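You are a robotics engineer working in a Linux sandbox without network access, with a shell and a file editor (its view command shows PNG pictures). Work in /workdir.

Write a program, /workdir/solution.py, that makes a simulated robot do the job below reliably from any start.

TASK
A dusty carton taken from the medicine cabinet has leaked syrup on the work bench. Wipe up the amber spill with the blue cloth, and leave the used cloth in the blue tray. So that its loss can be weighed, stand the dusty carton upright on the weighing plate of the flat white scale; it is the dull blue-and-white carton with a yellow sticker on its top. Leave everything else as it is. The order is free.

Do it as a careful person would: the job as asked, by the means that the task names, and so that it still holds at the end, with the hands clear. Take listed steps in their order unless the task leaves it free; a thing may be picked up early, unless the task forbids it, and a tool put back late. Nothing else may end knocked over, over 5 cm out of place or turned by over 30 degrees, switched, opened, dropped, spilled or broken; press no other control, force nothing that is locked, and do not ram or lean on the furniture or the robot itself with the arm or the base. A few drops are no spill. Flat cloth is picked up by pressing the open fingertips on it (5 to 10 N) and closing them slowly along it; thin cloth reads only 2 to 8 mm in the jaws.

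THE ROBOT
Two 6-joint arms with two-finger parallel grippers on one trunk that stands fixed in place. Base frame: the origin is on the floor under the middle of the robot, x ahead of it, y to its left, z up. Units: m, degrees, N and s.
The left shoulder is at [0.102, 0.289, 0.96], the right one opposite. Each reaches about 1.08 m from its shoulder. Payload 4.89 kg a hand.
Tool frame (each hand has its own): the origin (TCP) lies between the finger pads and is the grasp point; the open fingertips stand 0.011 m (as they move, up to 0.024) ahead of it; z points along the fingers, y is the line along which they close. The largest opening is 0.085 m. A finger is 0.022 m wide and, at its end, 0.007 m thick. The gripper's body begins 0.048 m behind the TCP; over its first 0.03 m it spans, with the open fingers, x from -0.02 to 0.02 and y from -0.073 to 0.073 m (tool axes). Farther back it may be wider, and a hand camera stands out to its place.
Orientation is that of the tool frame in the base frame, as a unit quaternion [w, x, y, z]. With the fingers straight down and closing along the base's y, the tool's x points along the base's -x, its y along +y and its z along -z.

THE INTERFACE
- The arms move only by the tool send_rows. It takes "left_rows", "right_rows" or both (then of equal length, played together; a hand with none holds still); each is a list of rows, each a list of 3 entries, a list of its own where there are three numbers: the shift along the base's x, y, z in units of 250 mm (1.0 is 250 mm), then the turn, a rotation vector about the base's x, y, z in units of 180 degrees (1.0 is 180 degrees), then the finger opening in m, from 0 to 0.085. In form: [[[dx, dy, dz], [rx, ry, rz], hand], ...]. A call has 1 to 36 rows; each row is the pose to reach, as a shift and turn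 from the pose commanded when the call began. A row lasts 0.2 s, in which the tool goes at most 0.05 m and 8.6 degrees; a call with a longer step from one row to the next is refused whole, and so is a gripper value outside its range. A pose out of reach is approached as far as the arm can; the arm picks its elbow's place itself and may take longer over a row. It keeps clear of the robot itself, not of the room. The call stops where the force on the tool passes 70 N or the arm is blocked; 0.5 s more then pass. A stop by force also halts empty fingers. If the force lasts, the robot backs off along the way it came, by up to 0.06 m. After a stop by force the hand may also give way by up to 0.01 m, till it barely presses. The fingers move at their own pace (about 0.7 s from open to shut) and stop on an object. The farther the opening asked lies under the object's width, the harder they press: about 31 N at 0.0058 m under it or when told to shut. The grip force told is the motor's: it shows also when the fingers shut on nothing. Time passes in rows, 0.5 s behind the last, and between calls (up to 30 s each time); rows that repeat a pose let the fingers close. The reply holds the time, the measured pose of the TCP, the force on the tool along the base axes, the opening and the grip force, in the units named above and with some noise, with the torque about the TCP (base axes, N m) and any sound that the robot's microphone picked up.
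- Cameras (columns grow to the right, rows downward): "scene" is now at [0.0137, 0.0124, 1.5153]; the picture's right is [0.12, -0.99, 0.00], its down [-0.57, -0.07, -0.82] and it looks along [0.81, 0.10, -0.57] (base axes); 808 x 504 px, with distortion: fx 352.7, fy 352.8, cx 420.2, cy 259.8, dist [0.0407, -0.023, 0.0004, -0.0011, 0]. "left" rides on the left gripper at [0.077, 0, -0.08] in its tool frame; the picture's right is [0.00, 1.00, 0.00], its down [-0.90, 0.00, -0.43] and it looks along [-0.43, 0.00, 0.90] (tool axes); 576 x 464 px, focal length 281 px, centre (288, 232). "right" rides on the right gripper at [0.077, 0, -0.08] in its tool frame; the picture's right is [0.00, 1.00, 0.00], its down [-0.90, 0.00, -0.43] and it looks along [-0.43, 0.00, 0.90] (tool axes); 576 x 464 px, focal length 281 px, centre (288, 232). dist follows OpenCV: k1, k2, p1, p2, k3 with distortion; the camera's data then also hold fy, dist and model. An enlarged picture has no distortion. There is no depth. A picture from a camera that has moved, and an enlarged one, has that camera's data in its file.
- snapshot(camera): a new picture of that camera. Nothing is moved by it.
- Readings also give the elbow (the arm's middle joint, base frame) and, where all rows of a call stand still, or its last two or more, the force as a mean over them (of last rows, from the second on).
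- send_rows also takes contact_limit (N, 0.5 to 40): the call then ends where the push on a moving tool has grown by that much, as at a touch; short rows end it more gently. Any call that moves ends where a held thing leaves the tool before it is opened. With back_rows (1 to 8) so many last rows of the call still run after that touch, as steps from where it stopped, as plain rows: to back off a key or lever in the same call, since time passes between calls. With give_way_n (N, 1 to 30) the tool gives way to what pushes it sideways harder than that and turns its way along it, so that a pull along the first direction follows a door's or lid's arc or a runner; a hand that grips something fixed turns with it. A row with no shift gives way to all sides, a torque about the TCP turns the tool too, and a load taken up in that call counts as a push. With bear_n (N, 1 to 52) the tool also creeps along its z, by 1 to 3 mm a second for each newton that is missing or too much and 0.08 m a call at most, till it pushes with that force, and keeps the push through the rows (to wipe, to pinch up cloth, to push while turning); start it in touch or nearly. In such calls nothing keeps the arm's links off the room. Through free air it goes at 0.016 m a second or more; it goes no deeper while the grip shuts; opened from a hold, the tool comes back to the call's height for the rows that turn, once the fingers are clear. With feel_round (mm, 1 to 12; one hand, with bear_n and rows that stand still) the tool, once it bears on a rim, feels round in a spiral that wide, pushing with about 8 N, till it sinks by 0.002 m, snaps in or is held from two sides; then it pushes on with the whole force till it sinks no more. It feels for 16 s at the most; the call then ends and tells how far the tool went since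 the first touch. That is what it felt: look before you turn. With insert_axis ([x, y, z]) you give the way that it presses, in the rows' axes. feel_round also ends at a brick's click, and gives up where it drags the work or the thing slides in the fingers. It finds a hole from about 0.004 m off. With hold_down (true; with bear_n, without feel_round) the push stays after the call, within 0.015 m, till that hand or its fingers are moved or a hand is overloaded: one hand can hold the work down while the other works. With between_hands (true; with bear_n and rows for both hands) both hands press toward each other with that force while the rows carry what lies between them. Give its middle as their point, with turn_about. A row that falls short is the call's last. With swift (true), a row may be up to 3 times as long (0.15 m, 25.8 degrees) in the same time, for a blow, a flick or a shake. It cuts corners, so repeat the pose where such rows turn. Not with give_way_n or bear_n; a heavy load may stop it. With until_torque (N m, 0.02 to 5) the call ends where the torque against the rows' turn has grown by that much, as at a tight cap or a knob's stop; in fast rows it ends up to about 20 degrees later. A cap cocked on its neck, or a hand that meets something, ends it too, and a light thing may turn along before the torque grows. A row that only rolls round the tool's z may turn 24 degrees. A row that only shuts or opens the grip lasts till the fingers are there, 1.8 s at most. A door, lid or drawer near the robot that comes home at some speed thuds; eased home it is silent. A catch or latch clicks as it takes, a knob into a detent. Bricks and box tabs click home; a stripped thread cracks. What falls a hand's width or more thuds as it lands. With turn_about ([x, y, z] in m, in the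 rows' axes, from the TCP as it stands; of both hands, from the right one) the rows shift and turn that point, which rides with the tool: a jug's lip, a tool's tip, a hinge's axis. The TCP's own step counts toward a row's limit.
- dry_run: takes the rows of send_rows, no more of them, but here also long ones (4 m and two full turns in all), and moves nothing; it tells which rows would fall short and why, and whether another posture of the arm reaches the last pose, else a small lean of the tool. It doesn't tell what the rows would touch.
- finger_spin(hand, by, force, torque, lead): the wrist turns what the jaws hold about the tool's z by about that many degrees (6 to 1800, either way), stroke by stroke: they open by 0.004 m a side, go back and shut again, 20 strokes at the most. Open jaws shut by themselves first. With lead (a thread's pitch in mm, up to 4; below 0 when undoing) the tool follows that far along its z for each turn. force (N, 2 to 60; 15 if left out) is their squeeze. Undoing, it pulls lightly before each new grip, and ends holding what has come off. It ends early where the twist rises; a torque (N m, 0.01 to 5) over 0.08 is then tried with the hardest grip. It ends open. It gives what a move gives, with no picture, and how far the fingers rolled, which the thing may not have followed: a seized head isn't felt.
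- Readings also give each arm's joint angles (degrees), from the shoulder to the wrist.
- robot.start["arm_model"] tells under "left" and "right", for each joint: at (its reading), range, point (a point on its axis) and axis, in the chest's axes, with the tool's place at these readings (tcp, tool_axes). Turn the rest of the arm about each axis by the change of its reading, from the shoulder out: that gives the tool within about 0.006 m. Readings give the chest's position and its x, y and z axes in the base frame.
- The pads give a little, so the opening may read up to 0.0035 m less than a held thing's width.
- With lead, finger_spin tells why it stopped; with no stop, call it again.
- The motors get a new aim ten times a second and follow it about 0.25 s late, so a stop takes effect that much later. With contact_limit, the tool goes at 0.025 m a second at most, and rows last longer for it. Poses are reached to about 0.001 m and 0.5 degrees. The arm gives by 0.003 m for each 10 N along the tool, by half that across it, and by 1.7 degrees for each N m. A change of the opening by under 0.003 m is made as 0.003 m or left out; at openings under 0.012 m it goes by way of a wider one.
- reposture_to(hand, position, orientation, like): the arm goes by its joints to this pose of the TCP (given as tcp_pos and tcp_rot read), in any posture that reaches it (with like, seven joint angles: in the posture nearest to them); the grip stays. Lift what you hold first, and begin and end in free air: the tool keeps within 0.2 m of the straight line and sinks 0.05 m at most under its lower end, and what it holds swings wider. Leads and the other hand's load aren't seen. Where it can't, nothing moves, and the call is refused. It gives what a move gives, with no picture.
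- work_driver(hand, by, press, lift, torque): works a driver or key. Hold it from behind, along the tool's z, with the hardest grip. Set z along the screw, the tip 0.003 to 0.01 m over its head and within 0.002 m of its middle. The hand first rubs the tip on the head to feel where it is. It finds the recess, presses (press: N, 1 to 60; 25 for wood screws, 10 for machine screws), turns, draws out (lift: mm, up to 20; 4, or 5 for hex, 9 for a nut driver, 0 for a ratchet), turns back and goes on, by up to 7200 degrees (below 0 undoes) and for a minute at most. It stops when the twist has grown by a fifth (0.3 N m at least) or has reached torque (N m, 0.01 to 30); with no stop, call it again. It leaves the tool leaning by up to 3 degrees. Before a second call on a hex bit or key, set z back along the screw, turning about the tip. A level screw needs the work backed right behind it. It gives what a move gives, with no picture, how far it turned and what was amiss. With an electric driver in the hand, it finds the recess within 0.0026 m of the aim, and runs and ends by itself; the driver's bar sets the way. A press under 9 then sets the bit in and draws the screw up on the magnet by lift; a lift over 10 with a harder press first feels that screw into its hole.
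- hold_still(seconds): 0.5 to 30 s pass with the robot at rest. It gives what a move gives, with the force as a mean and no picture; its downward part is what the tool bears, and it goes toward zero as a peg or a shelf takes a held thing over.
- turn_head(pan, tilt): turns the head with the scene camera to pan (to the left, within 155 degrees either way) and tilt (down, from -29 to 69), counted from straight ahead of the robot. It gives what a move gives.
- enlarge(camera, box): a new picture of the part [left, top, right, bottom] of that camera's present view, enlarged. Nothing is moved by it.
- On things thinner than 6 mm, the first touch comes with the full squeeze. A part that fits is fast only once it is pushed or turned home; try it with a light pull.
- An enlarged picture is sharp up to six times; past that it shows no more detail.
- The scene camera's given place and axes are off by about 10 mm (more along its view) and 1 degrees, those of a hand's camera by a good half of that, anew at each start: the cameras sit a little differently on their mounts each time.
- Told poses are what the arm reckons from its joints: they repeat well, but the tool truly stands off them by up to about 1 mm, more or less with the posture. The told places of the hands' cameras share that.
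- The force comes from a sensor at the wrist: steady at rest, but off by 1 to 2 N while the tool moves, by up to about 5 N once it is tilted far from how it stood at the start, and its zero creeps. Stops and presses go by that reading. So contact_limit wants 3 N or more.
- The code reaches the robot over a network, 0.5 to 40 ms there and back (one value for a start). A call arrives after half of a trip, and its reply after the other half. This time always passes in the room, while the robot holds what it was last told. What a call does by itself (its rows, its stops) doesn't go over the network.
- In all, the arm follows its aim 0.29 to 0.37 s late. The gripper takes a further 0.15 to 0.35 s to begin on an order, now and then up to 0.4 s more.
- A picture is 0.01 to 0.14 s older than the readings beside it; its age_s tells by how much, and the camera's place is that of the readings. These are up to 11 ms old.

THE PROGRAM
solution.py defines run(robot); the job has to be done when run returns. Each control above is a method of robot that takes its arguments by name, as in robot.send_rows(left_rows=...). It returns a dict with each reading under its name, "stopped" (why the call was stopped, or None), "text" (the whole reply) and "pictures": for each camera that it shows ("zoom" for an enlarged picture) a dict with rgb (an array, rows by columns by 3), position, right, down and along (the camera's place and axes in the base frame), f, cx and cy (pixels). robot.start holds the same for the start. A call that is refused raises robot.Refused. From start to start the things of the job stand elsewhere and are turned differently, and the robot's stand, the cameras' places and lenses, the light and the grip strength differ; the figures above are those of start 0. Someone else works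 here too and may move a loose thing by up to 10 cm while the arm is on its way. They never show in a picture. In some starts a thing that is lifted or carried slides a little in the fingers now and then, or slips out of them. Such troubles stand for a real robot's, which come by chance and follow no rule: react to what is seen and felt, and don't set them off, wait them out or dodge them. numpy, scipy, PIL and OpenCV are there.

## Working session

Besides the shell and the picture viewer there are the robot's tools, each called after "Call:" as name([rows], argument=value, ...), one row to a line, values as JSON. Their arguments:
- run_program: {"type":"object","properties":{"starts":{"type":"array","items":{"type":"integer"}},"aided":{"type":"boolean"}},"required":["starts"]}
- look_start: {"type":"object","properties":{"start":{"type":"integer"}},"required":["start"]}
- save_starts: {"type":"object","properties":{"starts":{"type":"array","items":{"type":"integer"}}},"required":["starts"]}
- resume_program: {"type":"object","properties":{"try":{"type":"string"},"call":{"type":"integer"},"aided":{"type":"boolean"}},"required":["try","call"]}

Start 0 reads:
t: 0.0
left_tcp_pos: [0.5967, 0.4513, 1.1205]
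left_tcp_rot: [0.0, 0.0, 1.0, 0.0]
left_contact_force: [0.0, 0.0, 0.0]
left_ft_torque: [0.0, 0.0, 0.0]
left_width: 0.0853
left_grip_force: 0.0
left_joint angles: [-17.8, 3.9, 0.0, 89.2, 93.1, 90.0, -17.8]
left_elbow: [0.0899, 0.4221, 1.384]
right_tcp_pos: [0.5412, -0.1471, 1.0801]
right_tcp_rot: [0.0, 0.001, 1.0, 0.0]
right_contact_force: [0.0, 0.0, 0.0]
right_ft_torque: [0.0, 0.0, 0.0]
right_width: 0.0853
right_grip_force: 0.1
right_joint angles: [15.6, 6.7, 0.0, 92.1, 98.8, 90.0, 15.6]
right_elbow: [0.1058, -0.4002, 1.3821]
chest position: [-0.0001, 0.0001, 0.9599]
chest axes: [[1.0, -0.0004, 0.0], [0.0004, 1.0, 0.0], [0.0, 0.0, 1.0]]
head pan, tilt: [7.1, 34.9]
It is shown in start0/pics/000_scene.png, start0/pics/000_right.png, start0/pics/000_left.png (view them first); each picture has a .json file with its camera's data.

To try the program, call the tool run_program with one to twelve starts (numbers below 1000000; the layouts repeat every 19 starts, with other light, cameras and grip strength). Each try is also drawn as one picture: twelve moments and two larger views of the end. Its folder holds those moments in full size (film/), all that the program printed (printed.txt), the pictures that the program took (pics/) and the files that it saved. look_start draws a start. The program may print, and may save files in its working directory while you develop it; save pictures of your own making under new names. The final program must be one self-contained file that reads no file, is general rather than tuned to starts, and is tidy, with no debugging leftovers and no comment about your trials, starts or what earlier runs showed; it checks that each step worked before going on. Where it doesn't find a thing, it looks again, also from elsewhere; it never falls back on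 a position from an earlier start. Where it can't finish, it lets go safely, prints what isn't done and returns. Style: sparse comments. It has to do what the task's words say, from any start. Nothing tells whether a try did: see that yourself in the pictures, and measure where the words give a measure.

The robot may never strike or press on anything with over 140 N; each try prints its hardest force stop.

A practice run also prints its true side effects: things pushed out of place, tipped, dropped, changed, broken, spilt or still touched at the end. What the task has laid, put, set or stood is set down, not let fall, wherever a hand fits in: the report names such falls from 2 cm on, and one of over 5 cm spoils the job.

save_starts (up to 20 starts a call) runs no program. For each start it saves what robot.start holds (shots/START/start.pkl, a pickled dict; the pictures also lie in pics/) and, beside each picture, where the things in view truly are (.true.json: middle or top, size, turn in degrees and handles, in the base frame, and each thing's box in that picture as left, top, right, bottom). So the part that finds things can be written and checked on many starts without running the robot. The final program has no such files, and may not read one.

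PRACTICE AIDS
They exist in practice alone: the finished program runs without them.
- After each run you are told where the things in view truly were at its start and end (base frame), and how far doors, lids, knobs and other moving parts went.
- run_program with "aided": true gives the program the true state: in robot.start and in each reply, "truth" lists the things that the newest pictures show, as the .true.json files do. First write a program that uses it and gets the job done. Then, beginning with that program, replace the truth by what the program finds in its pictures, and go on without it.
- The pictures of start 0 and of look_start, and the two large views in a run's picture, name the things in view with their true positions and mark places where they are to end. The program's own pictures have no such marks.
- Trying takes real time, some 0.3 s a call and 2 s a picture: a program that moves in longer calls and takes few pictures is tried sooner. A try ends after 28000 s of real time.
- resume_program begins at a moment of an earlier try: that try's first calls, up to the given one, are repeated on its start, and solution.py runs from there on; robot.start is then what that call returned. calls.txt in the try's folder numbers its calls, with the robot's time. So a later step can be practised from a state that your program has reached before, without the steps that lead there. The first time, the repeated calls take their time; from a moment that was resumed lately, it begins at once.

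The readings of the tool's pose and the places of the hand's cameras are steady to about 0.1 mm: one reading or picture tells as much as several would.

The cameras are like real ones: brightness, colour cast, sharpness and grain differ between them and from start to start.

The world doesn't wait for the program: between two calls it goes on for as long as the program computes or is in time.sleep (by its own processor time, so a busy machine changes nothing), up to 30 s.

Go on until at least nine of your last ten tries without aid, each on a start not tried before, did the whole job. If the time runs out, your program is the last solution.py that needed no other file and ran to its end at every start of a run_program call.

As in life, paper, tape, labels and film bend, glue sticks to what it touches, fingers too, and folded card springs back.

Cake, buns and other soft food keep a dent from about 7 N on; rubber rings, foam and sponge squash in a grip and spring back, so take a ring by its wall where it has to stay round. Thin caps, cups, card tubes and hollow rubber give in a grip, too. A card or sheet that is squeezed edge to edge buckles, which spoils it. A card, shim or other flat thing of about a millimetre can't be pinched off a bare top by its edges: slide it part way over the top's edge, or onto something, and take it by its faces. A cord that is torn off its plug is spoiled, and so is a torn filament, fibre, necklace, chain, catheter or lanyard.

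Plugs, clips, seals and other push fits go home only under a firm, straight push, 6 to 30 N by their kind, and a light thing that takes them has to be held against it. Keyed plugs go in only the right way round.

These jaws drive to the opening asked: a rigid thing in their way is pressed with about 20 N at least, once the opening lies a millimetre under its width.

```bash
cd /workdir; ls -laR . | head -50; for f in start0/pics/*.json; do echo $f; cat $f; echo; done
```

```text
.:
total 16
drwxr-xr-x  4 agent agent 4096 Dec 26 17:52 .
drwxr-xr-x 22 root  root  4096 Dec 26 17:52 ..
drwxr-xr-x  2 agent agent 4096 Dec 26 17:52 pics
drwxr-xr-x  3 agent agent 4096 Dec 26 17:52 start0

./pics:
total 8
drwxr-xr-x 2 agent agent 4096 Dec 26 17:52 .
drwxr-xr-x 4 agent agent 4096 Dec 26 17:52 ..

./start0:
total 12
drwxr-xr-x 3 agent agent 4096 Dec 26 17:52 .
drwxr-xr-x 4 agent agent 4096 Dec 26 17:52 ..
drwxr-xr-x 2 agent agent 4096 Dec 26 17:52 pics

./start0/pics:
total 1212
drwxr-xr-x 2 agent agent   4096 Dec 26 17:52 .
drwxr-xr-x 3 agent agent   4096 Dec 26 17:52 ..
-rw-r--r-- 1 agent agent    194 Jan  1  1970 000_left.json
-rw-r--r-- 1 agent agent 398191 Jan  1  1970 000_left.png
-rw-r--r-- 1 agent agent    196 Jan  1  1970 000_right.json
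-rw-r--r-- 1 agent agent 341523 Jan  1  1970 000_right.png
-rw-r--r-- 1 agent agent    275 Jan  1  1970 000_scene.json
-rw-r--r-- 1 agent agent 471954 Jan  1  1970 000_scene.png
start0/pics/000_left.json
{"position": [0.5189, 0.4518, 1.2003], "right": [0.001, 1.0, 0.0014], "down": [0.9034, -0.0015, 0.4288], "along": [0.4288, 0.0008, -0.9034], "f": 280.9, "cx": 288.0, "cy": 232.0, "age_s": 0.043}
start0/pics/000_right.json
{"position": [0.4638, -0.1461, 1.1589], "right": [0.0017, 1.0, 0.0012], "down": [0.9034, -0.0021, 0.4288], "along": [0.4288, 0.0005, -0.9034], "f": 280.9, "cx": 288.0, "cy": 232.0, "age_s": 0.028}
start0/pics/000_scene.json
{"position": [0.0137, 0.0124, 1.5153], "right": [0.123, -0.9924, 0.0], "down": [-0.5678, -0.0703, -0.8202], "along": [0.8139, 0.1008, -0.5721], "f": 352.7, "cx": 420.2, "cy": 259.8, "fy": 352.8, "dist": [0.0407, -0.023, 0.0004, -0.0011, 0], "model": "radial", "age_s": 0.039}
```

View /workdir/start0/pics/000_scene.png

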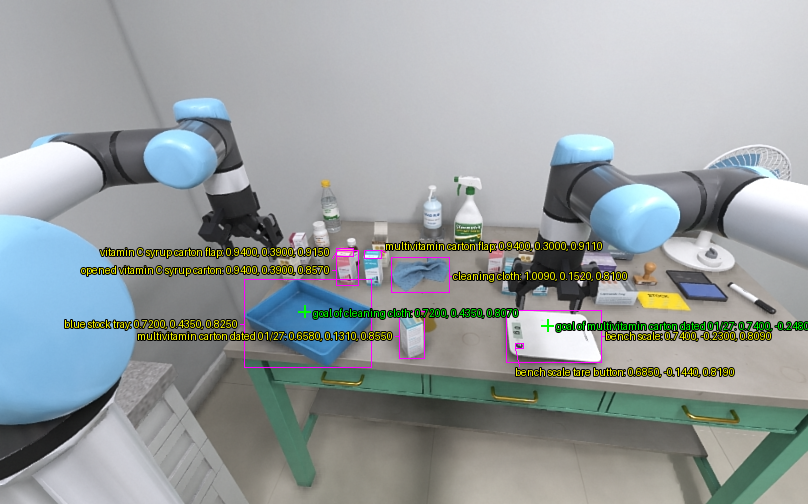

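View /workdir/start0/pics/000_right.png

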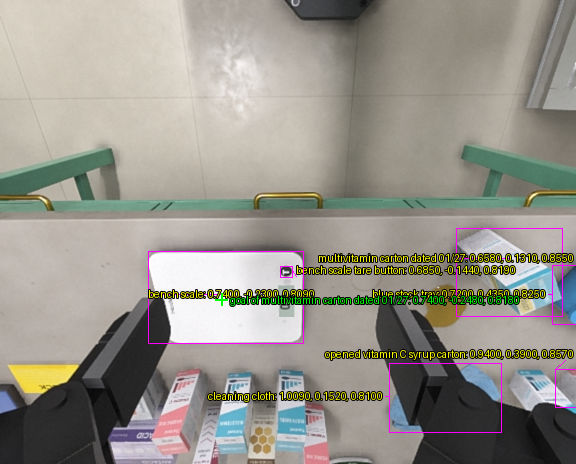

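View /workdir/start0/pics/000_left.png

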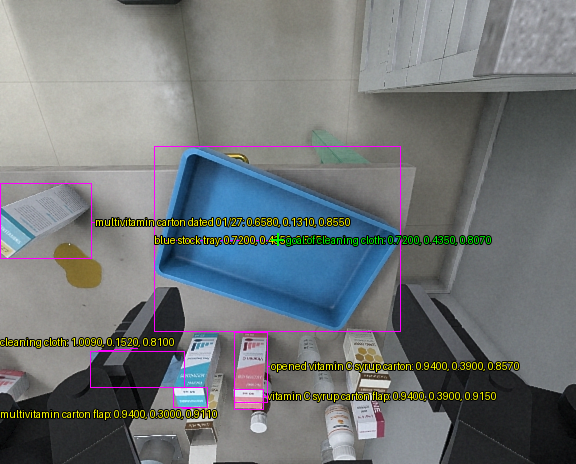

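Call:
save_starts(starts=[0,1,2,3,4,5,6,7,8,9,10,11,12,13,14,15,16,17,18])

```text
shots/0: start.pkl, pics/000_scene.true.json, pics/000_right.true.json, pics/000_left.true.json
shots/1: start.pkl, pics/000_scene.true.json, pics/000_right.true.json, pics/000_left.true.json
shots/2: start.pkl, pics/000_scene.true.json, pics/000_right.true.json, pics/000_left.true.json
shots/3: start.pkl, pics/000_scene.true.json, pics/000_right.true.json, pics/000_left.true.json
shots/4: start.pkl, pics/000_scene.true.json, pics/000_right.true.json, pics/000_left.true.json
shots/5: start.pkl, pics/000_scene.true.json, pics/000_right.true.json, pics/000_left.true.json
shots/6: start.pkl, pics/000_scene.true.json, pics/000_right.true.json, pics/000_left.true.json
shots/7: start.pkl, pics/000_scene.true.json, pics/000_right.true.json, pics/000_left.true.json
shots/8: start.pkl, pics/000_scene.true.json, pics/000_right.true.json, pics/000_left.true.json
shots/9: start.pkl, pics/000_scene.true.json, pics/000_right.true.json, pics/000_left.true.json
shots/10: start.pkl, pics/000_scene.true.json, pics/000_right.true.json, pics/000_left.true.json
shots/11: start.pkl, pics/000_scene.true.json, pics/000_right.true.json, pics/000_left.true.json
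shots/12: start.pkl, pics/000_scene.true.json, pics/000_right.true.json, pics/000_left.true.json
shots/13: start.pkl, pics/000_scene.true.json, pics/000_right.true.json, pics/000_left.true.json
shots/14: start.pkl, pics/000_scene.true.json, pics/000_right.true.json, pics/000_left.true.json
shots/15: start.pkl, pics/000_scene.true.json, pics/000_right.true.json, pics/000_left.true.json
shots/16: start.pkl, pics/000_scene.true.json, pics/000_right.true.json, pics/000_left.true.json
shots/17: start.pkl, pics/000_scene.true.json, pics/000_right.true.json, pics/000_left.true.json
shots/18: start.pkl, pics/000_scene.true.json, pics/000_right.true.json, pics/000_left.true.json
```

```bash
cd /workdir; nproc; free -g; python3 -c "import cv2, scipy, numpy, PIL, sys; print(cv2.__version__, scipy.__version__, numpy.__version__, PIL.__version__, sys.version)"; pip list 2>/dev/null | head -50
```

```text
2
               total        used        free      shared  buff/cache   available
Mem:               3           0           3           0           0           3
Swap:              0           0           0
4.12.0 1.16.1 2.3.5 12.3.0 3.13.15 (main, Aug  5 2026, 12:25:43) [GCC 15.3.0]
```

```bash
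cd /workdir; ls shots/0 shots/0/pics; cat shots/0/pics/000_scene.true.json; echo; python3 -c "
import pickle
d=pickle.load(open('shots/0/start.pkl','rb'))
for k,v in d.items():
    if k=='pictures':
        for c,p in v.items(): print(c,{a:(b if a!='rgb' else b.shape) for a,b in p.items()})
    else: print(k,repr(v))
"
```

```text
shots/0:
pics
start.pkl

shots/0/pics:
000_left.json
000_left.png
000_left.true.json
000_right.json
000_right.png
000_right.true.json
000_scene.json
000_scene.png
000_scene.true.json
{"time_s": 0.0, "things": [{"name": "cleaning cloth", "centre": [1.009, 0.152, 0.81], "corners": [[0.96, 0.07, 0.801], [1.099, 0.102, 0.804], [1.063, 0.244, 0.801], [0.897, 0.188, 0.801]], "top_z": 0.834, "own_corners": [[1.099, 0.102, 0.804], [0.96, 0.07, 0.801], [0.897, 0.188, 0.801], [1.063, 0.244, 0.801]], "lies_open": 0.51, "box": [391, 257, 449, 292]}, {"name": "blue stock tray", "centre": [0.72, 0.435, 0.825], "size": [0.19, 0.3, 0.05], "yaw": 157.0, "tilt": 0, "foot_top_z": [0.8, 0.85], "box": [244, 279, 371, 367]}, {"name": "multivitamin carton dated 01/27", "centre": [0.658, 0.131, 0.855], "size": [0.045, 0.045, 0.11], "yaw": 33.0, "tilt": 0, "foot_top_z": [0.8, 0.91], "box": [399, 311, 424, 358]}, {"name": "bench scale pan", "top": [0.74, -0.248, 0.818], "size": [0.146, 0.14], "yaw": 180.0}, {"name": "bench scale tare button", "centre": [0.685, -0.144, 0.819], "handles": [[0.685, -0.144, 0.821]], "moves": "slides", "axis": [0.0, 0.0, -1.0], "now": -0.0, "shut_open": [0.0, 0.002], "box": [515, 343, 523, 348]}, {"name": "bench scale", "centre": [0.74, -0.23, 0.809], "size": [0.17, 0.22, 0.018], "yaw": 180.0, "tilt": 0, "foot_top_z": [0.8, 0.818], "box": [506, 310, 601, 362]}, {"name": "vitamin C syrup carton flap", "centre": [0.94, 0.39, 0.915], "handles":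 [[0.918, 0.391, 0.915]], "moves": "turns", "axis": [0.07, 1.0, 0.0], "pivot": [0.962, 0.388, 0.914], "now": -0.0, "shut_open": [0.0, 170.0], "box": [336, 248, 353, 256]}, {"name": "multivitamin carton flap", "centre": [0.94, 0.3, 0.911], "handles": [[0.918, 0.3, 0.911]], "moves": "turns", "axis": [0.0, 1.0, 0.0], "pivot": [0.963, 0.3, 0.91], "now": -0.0, "shut_open": [0.0, 170.0], "box": [364, 250, 381, 258]}, {"name": "opened vitamin C syrup carton", "centre": [0.94, 0.39, 0.857], "size": [0.044, 0.044, 0.114], "yaw": -94.0, "tilt": 0, "foot_top_z": [0.8, 0.914], "box": [336, 250, 358, 285]}]}
stopped None
text 't: 0.0\nleft_tcp_pos: [0.5967, 0.4513, 1.1205]\nleft_tcp_rot: [0.0, 0.0, 1.0, 0.0]\nleft_contact_force: [0.0, 0.0, 0.0]\nleft_ft_torque: [0.0, 0.0, 0.0]\nleft_width: 0.0853\nleft_grip_force: 0.0\nleft_joint angles: [-17.8, 3.9, 0.0, 89.2, 93.1, 90.0, -17.8]\nleft_elbow: [0.0899, 0.4221, 1.384]\nright_tcp_pos: [0.5412, -0.1471, 1.0801]\nright_tcp_rot: [0.0, 0.001, 1.0, 0.0]\nright_contact_force: [0.0, 0.0, 0.0]\nright_ft_torque: [0.0, 0.0, 0.0]\nright_width: 0.0853\nright_grip_force: 0.1\nright_joint angles: [15.6, 6.7, 0.0, 92.1, 98.8, 90.0, 15.6]\nright_elbow: [0.1058, -0.4002, 1.3821]\nchest position: [-0.0001, 0.0001, 0.9599]\nchest axes: [[1.0, -0.0004, 0.0], [0.0004, 1.0, 0.0], [0.0, 0.0, 1.0]]\nhead pan, tilt: [7.1, 34.9]'
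t 0.0
left_tcp_pos [0.5967, 0.4513, 1.1205]
left_tcp_rot [0.0, 0.0, 1.0, 0.0]
left_contact_force [0.0, 0.0, 0.0]
left_ft_torque [0.0, 0.0, 0.0]
left_width 0.0853
left_grip_force 0.0
left_joint angles [-17.8, 3.9, 0.0, 89.2, 93.1, 90.0, -17.8]
left_elbow [0.0899, 0.4221, 1.384]
right_tcp_pos [0.5412, -0.1471, 1.0801]
right_tcp_rot [0.0, 0.001, 1.0, 0.0]
right_contact_force [0.0, 0.0, 0.0]
right_ft_torque [0.0, 0.0, 0.0]
right_width 0.0853
right_grip_force 0.1
right_joint angles [15.6, 6.7, 0.0, 92.1, 98.8, 90.0, 15.6]
right_elbow [0.1058, -0.4002, 1.3821]
chest position [-0.0001, 0.0001, 0.9599]
chest axes [[1.0, -0.0004, 0.0], [0.0004, 1.0, 0.0], [0.0, 0.0, 1.0]]
head pan, tilt [7.1, 34.9]
scene {'position': array([0.0137, 0.0124, 1.5153]), 'right': array([ 0.123 , -0.9924,  0.    ]), 'down': array([-0.5678, -0.0703, -0.8202]), 'along': array([ 0.8139,  0.1008, -0.5721]), 'f': 352.7, 'cx': 420.2, 'cy': 259.8, 'fy': 352.8, 'dist': array([ 0.0407, -0.023 ,  0.0004, -0.0011,  0.    ]), 'model': 'radial', 'age_s': 0.039, 'rgb': (504, 808, 3)}
right {'position': array([ 0.4638, -0.1461,  1.1589]), 'right': array([0.0017, 1.    , 0.0012]), 'down': array([ 0.9034, -0.0021,  0.4288]), 'along': array([ 4.288e-01,  5.000e-04, -9.034e-01]), 'f': 280.9, 'cx': 288.0, 'cy': 232.0, 'age_s': 0.028, 'rgb': (464, 576, 3)}
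left {'position': array([0.5189, 0.4518, 1.2003]), 'right': array([0.001 , 1.    , 0.0014]), 'down': array([ 0.9034, -0.0015,  0.4288]), 'along': array([ 4.288e-01,  8.000e-04, -9.034e-01]), 'f': 280.9, 'cx': 288.0, 'cy': 232.0, 'age_s': 0.043, 'rgb': (464, 576, 3)}
arm_model {'left': {'at': [-17.82, 3.91, 0.0, 89.2, 93.08, 89.99, -17.84], 'range': [[-170.0, 170.0], [-95.0, 112.0], [0.0, 0.0], [2.0, 164.0], [-66.0, 273.0], [-170.0, 170.0], [-175.0, 175.0]], 'point': [[0.06, 0.42, 0.0], [0.1022, 0.2886, 0.0], [0.1022, 0.2886, 0.0], [0.0897, 0.4222, 0.424], [0.4624, 0.542, 0.4027], [0.5012, 0.4211, 0.4027], [0.5964, 0.4516, 0.3027]], 'axis': [[0.0, 0.0, -1.0], [-0.306, 0.952, 0.0], [0.0, 0.0, 0.0], [-0.306, 0.952, 0.0], [0.306, -0.952, 0.0], [0.952, 0.306, -0.0005], [0.0004, 0.0002, 1.0]], 'slides': [False, False, False, False, False, False, False], 'tcp': [0.5963, 0.4516, 0.1606], 'tool_axes': [[-1.0, 0.0005, 0.0004], [0.0005, 1.0, -0.0002], [-0.0004, -0.0002, -1.0]]}, 'right': {'at': [15.55, 6.68, 0.0, 92.13, 98.78, 89.96, 15.63], 'range': [[-170.0, 170.0], [-95.0, 112.0], [0.0, 0.0], [2.0, 164.0], [-66.0, 273.0], [-170.0, 170.0], [-175.0, 175.0]], 'point': [[0.06, -0.42, 0.0], [0.023, -0.2871, 0.0], [0.023, -0.2871, 0.0], [0.1057, -0.4, 0.4221], [0.4789, -0.2961, 0.3621], [0.4449, -0.1738, 0.3621], [0.5411, -0.1469, 0.262]], 'axis': [[0.0, 0.0, 1.0], [-0.2682, 0.9634, 0.0], [0.0, 0.0, 0.0], [-0.2682, 0.9634, 0.0], [0.2682, -0.9634, 0.0], [-0.9634, -0.2682, 0.0005], [-0.0007, 0.0005, -1.0]], 'slides': [False, False, False, False, False, False, False], 'tcp': [0.541, -0.1468, 0.12], 'tool_axes': [[-1.0, 0.0013, 0.0007], [0.0013, 1.0, 0.0005], [-0.0007, 0.0005, -1.0]]}}
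```

```bash
cd /workdir; mkdir -p dev; cat > dev/summ.py <<'E'
import pickle,json,sys
import numpy as np
for s in map(int,sys.argv[1:]):
    d=pickle.load(open(f'shots/{s}/start.pkl','rb'))
    T={}
    for c in ('scene','left','right'):
        for t in json.load(open(f'shots/{s}/pics/000_{c}.true.json'))['things']: T[t['name']]=t
    print('==',s,'L',d['left_tcp_pos'],'R',d['right_tcp_pos'],'head',d['head pan, tilt'], 'chest',d['chest position'])
    for n,t in T.items():
        if 'flap' in n or 'button' in n: continue
        print('   ',n,t.get('centre',t.get('top')),t.get('size'),t.get('yaw'),t.get('tilt'),t.get('top_z',''),t.get('lies_open',''))
E
python3 dev/summ.py $(seq 0 18)
python3 - <<'E'
import pickle,cv2,numpy as np
for g in range(4):
    ims=[]
    for s in range(g*6,g*6+6):
        if s>18: ims.append(np.zeros((504,808,3),np.uint8)); continue
        d=pickle.load(open(f'/workdir/shots/{s}/start.pkl','rb'))
        im=d['pictures']['scene']['rgb'][:,:,::-1].copy()
        cv2.putText(im,str(s),(10,30),0,1,(0,0,255),2)
        ims.append(im)
    cv2.imwrite(f'/workdir/dev/m{g}.png',np.vstack([np.hstack(ims[i:i+2]) for i in (0,2,4)]))
E
```

```text
== 0 L [0.5967, 0.4513, 1.1205] R [0.5412, -0.1471, 1.0801] head [7.1, 34.9] chest [-0.0001, 0.0001, 0.9599]
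    cleaning cloth [1.009, 0.152, 0.81] None None None 0.834 0.51
    blue stock tray [0.72, 0.435, 0.825] [0.19, 0.3, 0.05] 157.0 0  
    multivitamin carton dated 01/27 [0.658, 0.131, 0.855] [0.045, 0.045, 0.11] 33.0 0  
    bench scale pan [0.74, -0.248, 0.818] [0.146, 0.14] 180.0 None  
    bench scale [0.74, -0.23, 0.809] [0.17, 0.22, 0.018] 180.0 0  
    opened vitamin C syrup carton [0.94, 0.39, 0.857] [0.044, 0.044, 0.114] -94.0 0  
== 1 L [0.6092, 0.2936, 1.1316] R [0.5354, -0.1657, 1.108] head [0.3, 48.2] chest [0.0001, -0.0, 0.9599]
    cleaning cloth [1.059, 0.152, 0.81] None None None 0.834 0.51
    blue stock tray [0.763, 0.425, 0.825] [0.19, 0.3, 0.05] -174.0 0  
    multivitamin carton dated 01/27 [0.723, -0.051, 0.855] [0.045, 0.045, 0.11] -8.0 0  
    bench scale pan [0.79, -0.248, 0.818] [0.146, 0.14] 180.0 None  
    bench scale [0.79, -0.23, 0.809] [0.17, 0.22, 0.018] 180.0 0  
== 2 L [0.5328, 0.2904, 1.1417] R [0.5501, -0.1066, 1.1262] head [14.7, 36.9] chest [0.0002, -0.0002, 0.9599]
    cleaning cloth [1.009, 0.202, 0.81] None None None 0.834 0.51
    blue stock tray [0.693, 0.532, 0.825] [0.19, 0.3, 0.05] 175.0 0  
    multivitamin carton dated 01/27 [0.653, 0.012, 0.855] [0.045, 0.045, 0.11] -165.0 0  
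    bench scale pan [0.74, -0.198, 0.818] [0.146, 0.14] 180.0 None  
    bench scale [0.74, -0.18, 0.809] [0.17, 0.22, 0.018] 180.0 0  
== 3 L [0.5864, 0.2857, 1.0855] R [0.5487, -0.1139, 1.0799] head [-0.1, 47.7] chest [0.0001, 0.0001, 0.96]
    cleaning cloth [1.009, 0.152, 0.81] None None None 0.834 0.51
    blue stock tray [0.724, 0.415, 0.825] [0.19, 0.3, 0.05] -11.0 0  
    multivitamin carton dated 01/27 [0.639, 0.049, 0.855] [0.045, 0.045, 0.11] 33.0 0  
    bench scale pan [0.74, -0.248, 0.818] [0.146, 0.14] 180.0 None  
    bench scale [0.74, -0.23, 0.809] [0.17, 0.22, 0.018] 180.0 0  
    opened multivitamin carton [0.94, 0.3, 0.855] [0.045, 0.045, 0.11] -90.0 0  
    opened vitamin C syrup carton [0.94, 0.39, 0.857] [0.044, 0.044, 0.114] -94.0 0  
    multivitamin carton [0.935, -0.14, 0.855] [0.045, 0.045, 0.11] -97.0 0  
== 4 L [0.5995, 0.2702, 1.1068] R [0.545, -0.1319, 1.1571] head [12.7, 40.9] chest [-0.0, 0.0, 0.96]
    cleaning cloth [1.009, 0.102, 0.81] None None None 0.834 0.51
    blue stock tray [0.74, 0.39, 0.825] [0.19, 0.3, 0.05] -166.0 0  
    multivitamin carton dated 01/27 [0.668, 0.085, 0.855] [0.045, 0.045, 0.11] 62.0 0  
    bench scale pan [0.74, -0.298, 0.818] [0.146, 0.14] 180.0 None  
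    bench scale [0.74, -0.28, 0.809] [0.17, 0.22, 0.018] 180.0 0  
    opened multivitamin carton [0.94, 0.25, 0.855] [0.045, 0.045, 0.11] -90.0 0  
    opened vitamin C syrup carton [0.94, 0.34, 0.857] [0.044, 0.044, 0.114] -94.0 0  
== 5 L [0.6885, 0.3614, 1.0651] R [0.5967, -0.2515, 1.068] head [-0.1, 33.3] chest [0.0, -0.0001, 0.9599]
    cleaning cloth [1.009, 0.102, 0.81] None None None 0.834 0.51
    blue stock tray [0.743, 0.374, 0.825] [0.19, 0.3, 0.05] 161.0 0  
    multivitamin carton dated 01/27 [0.864, -0.083, 0.855] [0.045, 0.045, 0.11] -178.0 0  
    bench scale pan [0.74, -0.298, 0.818] [0.146, 0.14] 180.0 None  
    bench scale [0.74, -0.28, 0.809] [0.17, 0.22, 0.018] 180.0 0  
    opened vitamin C syrup carton [0.94, 0.34, 0.857] [0.044, 0.044, 0.114] -94.0 0  
    opened multivitamin carton [0.94, 0.25, 0.855] [0.045, 0.045, 0.11] -90.0 0  
    dosing cup [0.94, 0.44, 0.821] [0.041, 0.04, 0.042] -90.0 0  
    expired cough syrup carton [0.935, 0.535, 0.853] [0.047, 0.047, 0.107] -96.0 0  
    lid [1.04, 0.35, 0.892] [0.029, 0.029, 0.015] -90.0 0  
    multivitamin carton [0.94, -0.28, 0.855] [0.045, 0.045, 0.11] -86.0 0  
    vitamin C syrup carton [0.932, -0.37, 0.857] [0.044, 0.044, 0.114] -79.0 0  
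== 6 L [0.6599, 0.4179, 1.1135] R [0.5479, -0.1194, 1.1458] head [4.6, 43.2] chest [-0.0001, -0.0002, 0.96]
    cleaning cloth [1.009, 0.202, 0.81] None None None 0.834 0.51
    blue stock tray [0.724, 0.525, 0.825] [0.19, 0.3, 0.05] 89.0 0  
    multivitamin carton dated 01/27 [0.864, -0.088, 0.855] [0.045, 0.045, 0.11] -6.0 0  
    bench scale pan [0.74, -0.198, 0.818] [0.146, 0.14] 180.0 None  
    opened vitamin C syrup carton [0.94, 0.44, 0.857] [0.044, 0.044, 0.114] -94.0 0  
    bench scale [0.74, -0.18, 0.809] [0.17, 0.22, 0.018] 180.0 0  
    opened multivitamin carton [0.94, 0.35, 0.855] [0.045, 0.045, 0.11] -90.0 0  
    dosing cup [0.94, 0.54, 0.821] [0.041, 0.04, 0.042] -90.0 0  
    expired cough syrup carton [0.935, 0.635, 0.853] [0.047, 0.047, 0.107] -96.0 0  
    lid [1.04, 0.45, 0.892] [0.029, 0.029, 0.015] -90.0 0  
== 7 L [0.5267, 0.3687, 1.1521] R [0.5517, -0.0988, 1.1236] head [2.1, 50.6] chest [0.0001, -0.0001, 0.96]
    cleaning cloth [1.009, 0.202, 0.81] None None None 0.834 0.51
    blue stock tray [0.726, 0.49, 0.825] [0.19, 0.3, 0.05] -168.0 0  
    multivitamin carton dated 01/27 [0.854, 0.069, 0.855] [0.045, 0.045, 0.11] -125.0 0  
    bench scale pan [0.74, -0.198, 0.818] [0.146, 0.14] 180.0 None  
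    bench scale [0.74, -0.18, 0.809] [0.17, 0.22, 0.018] 180.0 0  
== 8 L [0.5609, 0.4373, 1.1444] R [0.5551, -0.0768, 1.0932] head [13.2, 33.3] chest [-0.0, -0.0001, 0.9599]
    cleaning cloth [1.009, 0.202, 0.81] None None None 0.834 0.51
    blue stock tray [0.77, 0.498, 0.825] [0.19, 0.3, 0.05] 1.0 0  
    multivitamin carton dated 01/27 [0.726, 0.246, 0.855] [0.045, 0.045, 0.11] -179.0 0  
    bench scale pan [0.74, -0.198, 0.818] [0.146, 0.14] 180.0 None  
    bench scale [0.74, -0.18, 0.809] [0.17, 0.22, 0.018] 180.0 0  
    multivitamin carton [0.935, -0.09, 0.855] [0.045, 0.045, 0.11] -97.0 0  
== 9 L [0.5474, 0.2526, 1.0697] R [0.5394, -0.1528, 1.1239] head [17.2, 41.8] chest [-0.0, 0.0001, 0.9601]
    cleaning cloth [1.009, 0.152, 0.81] None None None 0.834 0.51
    blue stock tray [0.768, 0.478, 0.825] [0.19, 0.3, 0.05] 1.0 0  
    multivitamin carton dated 01/27 [0.814, -0.045, 0.855] [0.045, 0.045, 0.11] -14.0 0  
    bench scale pan [0.74, -0.248, 0.818] [0.146, 0.14] 180.0 None  
    bench scale [0.74, -0.23, 0.809] [0.17, 0.22, 0.018] 180.0 0  
== 10 L [0.521, 0.2059, 1.171] R [0.5117, -0.2301, 1.1576] head [14.8, 48.2] chest [0.0001, -0.0001, 0.9601]
    cleaning cloth [1.009, 0.102, 0.81] None None None 0.834 0.51
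    blue stock tray [0.693, 0.341, 0.825] [0.19, 0.3, 0.05] -176.0 0  
    multivitamin carton dated 01/27 [0.888, -0.055, 0.855] [0.045, 0.045, 0.11] -94.0 0  
    bench scale pan [0.74, -0.298, 0.818] [0.146, 0.14] 180.0 None  
    bench scale [0.74, -0.28, 0.809] [0.17, 0.22, 0.018] 180.0 0  
== 11 L [0.5487, 0.2562, 1.1404] R [0.5381, -0.156, 1.0709] head [4.0, 33.3] chest [-0.0, 0.0, 0.96]
    cleaning cloth [1.009, 0.152, 0.81] None None None 0.834 0.51
    blue stock tray [0.774, 0.45, 0.825] [0.19, 0.3, 0.05] 171.0 0  
    multivitamin carton dated 01/27 [0.701, 0.015, 0.855] [0.045, 0.045, 0.11] 125.0 0  
    bench scale pan [0.74, -0.248, 0.818] [0.146, 0.14] 180.0 None  
    bench scale [0.74, -0.23, 0.809] [0.17, 0.22, 0.018] 180.0 0  
== 12 L [0.5114, 0.2301, 1.1532] R [0.5381, -0.1568, 1.1392] head [6.9, 28.9] chest [0.0002, -0.0001, 0.96]
    cleaning cloth [1.059, 0.152, 0.81] None None None 0.834 0.51
    blue stock tray [0.754, 0.432, 0.825] [0.19, 0.3, 0.05] 171.0 0  
    multivitamin carton dated 01/27 [0.943, -0.038, 0.855] [0.045, 0.045, 0.11] 70.0 0  
    bench scale pan [0.79, -0.248, 0.818] [0.146, 0.14] 180.0 None  
    bench scale [0.79, -0.23, 0.809] [0.17, 0.22, 0.018] 180.0 0  
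== 13 L [0.4867, 0.3493, 1.1471] R [0.5902, -0.1337, 1.1128] head [9.3, 50.3] chest [0.0001, -0.0001, 0.9599]
    cleaning cloth [1.009, 0.202, 0.81] None None None 0.834 0.51
    blue stock tray [0.773, 0.543, 0.825] [0.19, 0.3, 0.05] 169.0 0  
    multivitamin carton dated 01/27 [0.637, 0.151, 0.855] [0.045, 0.045, 0.11] 112.0 0  
    bench scale pan [0.74, -0.198, 0.818] [0.146, 0.14] 180.0 None  
    bench scale [0.74, -0.18, 0.809] [0.17, 0.22, 0.018] 180.0 0  
    multivitamin carton [0.94, -0.18, 0.855] [0.045, 0.045, 0.11] -86.0 0  
    vitamin C syrup carton [0.932, -0.27, 0.857] [0.044, 0.044, 0.114] -79.0 0  
== 14 L [0.5518, 0.307, 1.1293] R [0.5288, -0.1864, 1.1362] head [-0.9, 35.5] chest [-0.0001, -0.0001, 0.9598]
    cleaning cloth [1.059, 0.102, 0.81] None None None 0.834 0.51
    blue stock tray [0.76, 0.394, 0.825] [0.19, 0.3, 0.05] 10.0 0  
    multivitamin carton dated 01/27 [0.806, -0.111, 0.855] [0.045, 0.045, 0.11] -30.0 0  
    bench scale pan [0.79, -0.298, 0.818] [0.146, 0.14] 180.0 None  
    bench scale [0.79, -0.28, 0.809] [0.17, 0.22, 0.018] 180.0 0  
== 15 L [0.5731, 0.2629, 1.1104] R [0.5388, -0.1553, 1.0932] head [6.3, 46.3] chest [0.0, -0.0002, 0.9599]
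    cleaning cloth [1.009, 0.152, 0.81] None None None 0.834 0.51
    blue stock tray [0.716, 0.385, 0.825] [0.19, 0.3, 0.05] 161.0 0  
    multivitamin carton dated 01/27 [0.78, -0.065, 0.855] [0.045, 0.045, 0.11] -73.0 0  
    bench scale pan [0.74, -0.248, 0.818] [0.146, 0.14] 180.0 None  
    bench scale [0.74, -0.23, 0.809] [0.17, 0.22, 0.018] 180.0 0  
== 16 L [0.5774, 0.3165, 1.1503] R [0.6085, -0.1731, 1.1069] head [20.3, 33.0] chest [0.0, -0.0, 0.96]
    cleaning cloth [1.009, 0.152, 0.81] None None None 0.834 0.51
    blue stock tray [0.727, 0.537, 0.825] [0.19, 0.3, 0.05] 91.0 0  
    multivitamin carton dated 01/27 [0.907, 0.004, 0.855] [0.045, 0.045, 0.11] -51.0 0  
    bench scale pan [0.74, -0.248, 0.818] [0.146, 0.14] 180.0 None  
    bench scale [0.74, -0.23, 0.809] [0.17, 0.22, 0.018] 180.0 0  
    multivitamin carton [0.94, -0.23, 0.855] [0.045, 0.045, 0.11] -86.0 0  
    vitamin C syrup carton [0.932, -0.32, 0.857] [0.044, 0.044, 0.114] -79.0 0  
== 17 L [0.4818, 0.2876, 1.1602] R [0.5222, -0.2037, 1.1031] head [2.5, 38.3] chest [-0.0001, 0.0, 0.9599]
    cleaning cloth [1.059, 0.152, 0.81] None None None 0.834 0.51
    blue stock tray [0.796, 0.378, 0.825] [0.19, 0.3, 0.05] -165.0 0  
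    multivitamin carton dated 01/27 [0.899, -0.055, 0.855] [0.045, 0.045, 0.11] 88.0 0  
    bench scale pan [0.79, -0.248, 0.818] [0.146, 0.14] 180.0 None  
    bench scale [0.79, -0.23, 0.809] [0.17, 0.22, 0.018] 180.0 0  
== 18 L [0.64, 0.435, 1.0726] R [0.5431, -0.1387, 1.1172] head [0.8, 34.5] chest [-0.0002, -0.0, 0.96]
    cleaning cloth [1.009, 0.152, 0.81] None None None 0.834 0.51
    blue stock tray [0.714, 0.338, 0.825] [0.19, 0.3, 0.05] -4.0 0  
    multivitamin carton dated 01/27 [0.638, 0.036, 0.855] [0.045, 0.045, 0.11] 24.0 0  
    bench scale pan [0.74, -0.248, 0.818] [0.146, 0.14] 180.0 None  
    bench scale [0.74, -0.23, 0.809] [0.17, 0.22, 0.018] 180.0 0  
    opened vitamin C syrup carton [0.94, 0.39, 0.857] [0.044, 0.044, 0.114] -94.0 0  
    dosing cup [0.94, 0.49, 0.821] [0.041, 0.04, 0.042] -90.0 0  
    expired cough syrup carton [0.935, 0.585, 0.853] [0.047, 0.047, 0.107] -96.0 0  
    opened multivitamin carton [0.94, 0.3, 0.855] [0.045, 0.045, 0.11] -90.0 0  
    lid [1.04, 0.4, 0.892] [0.029, 0.029, 0.015] -90.0 0  
    left bench drawer [0.815, 0.328, 0.678] None None None  
```

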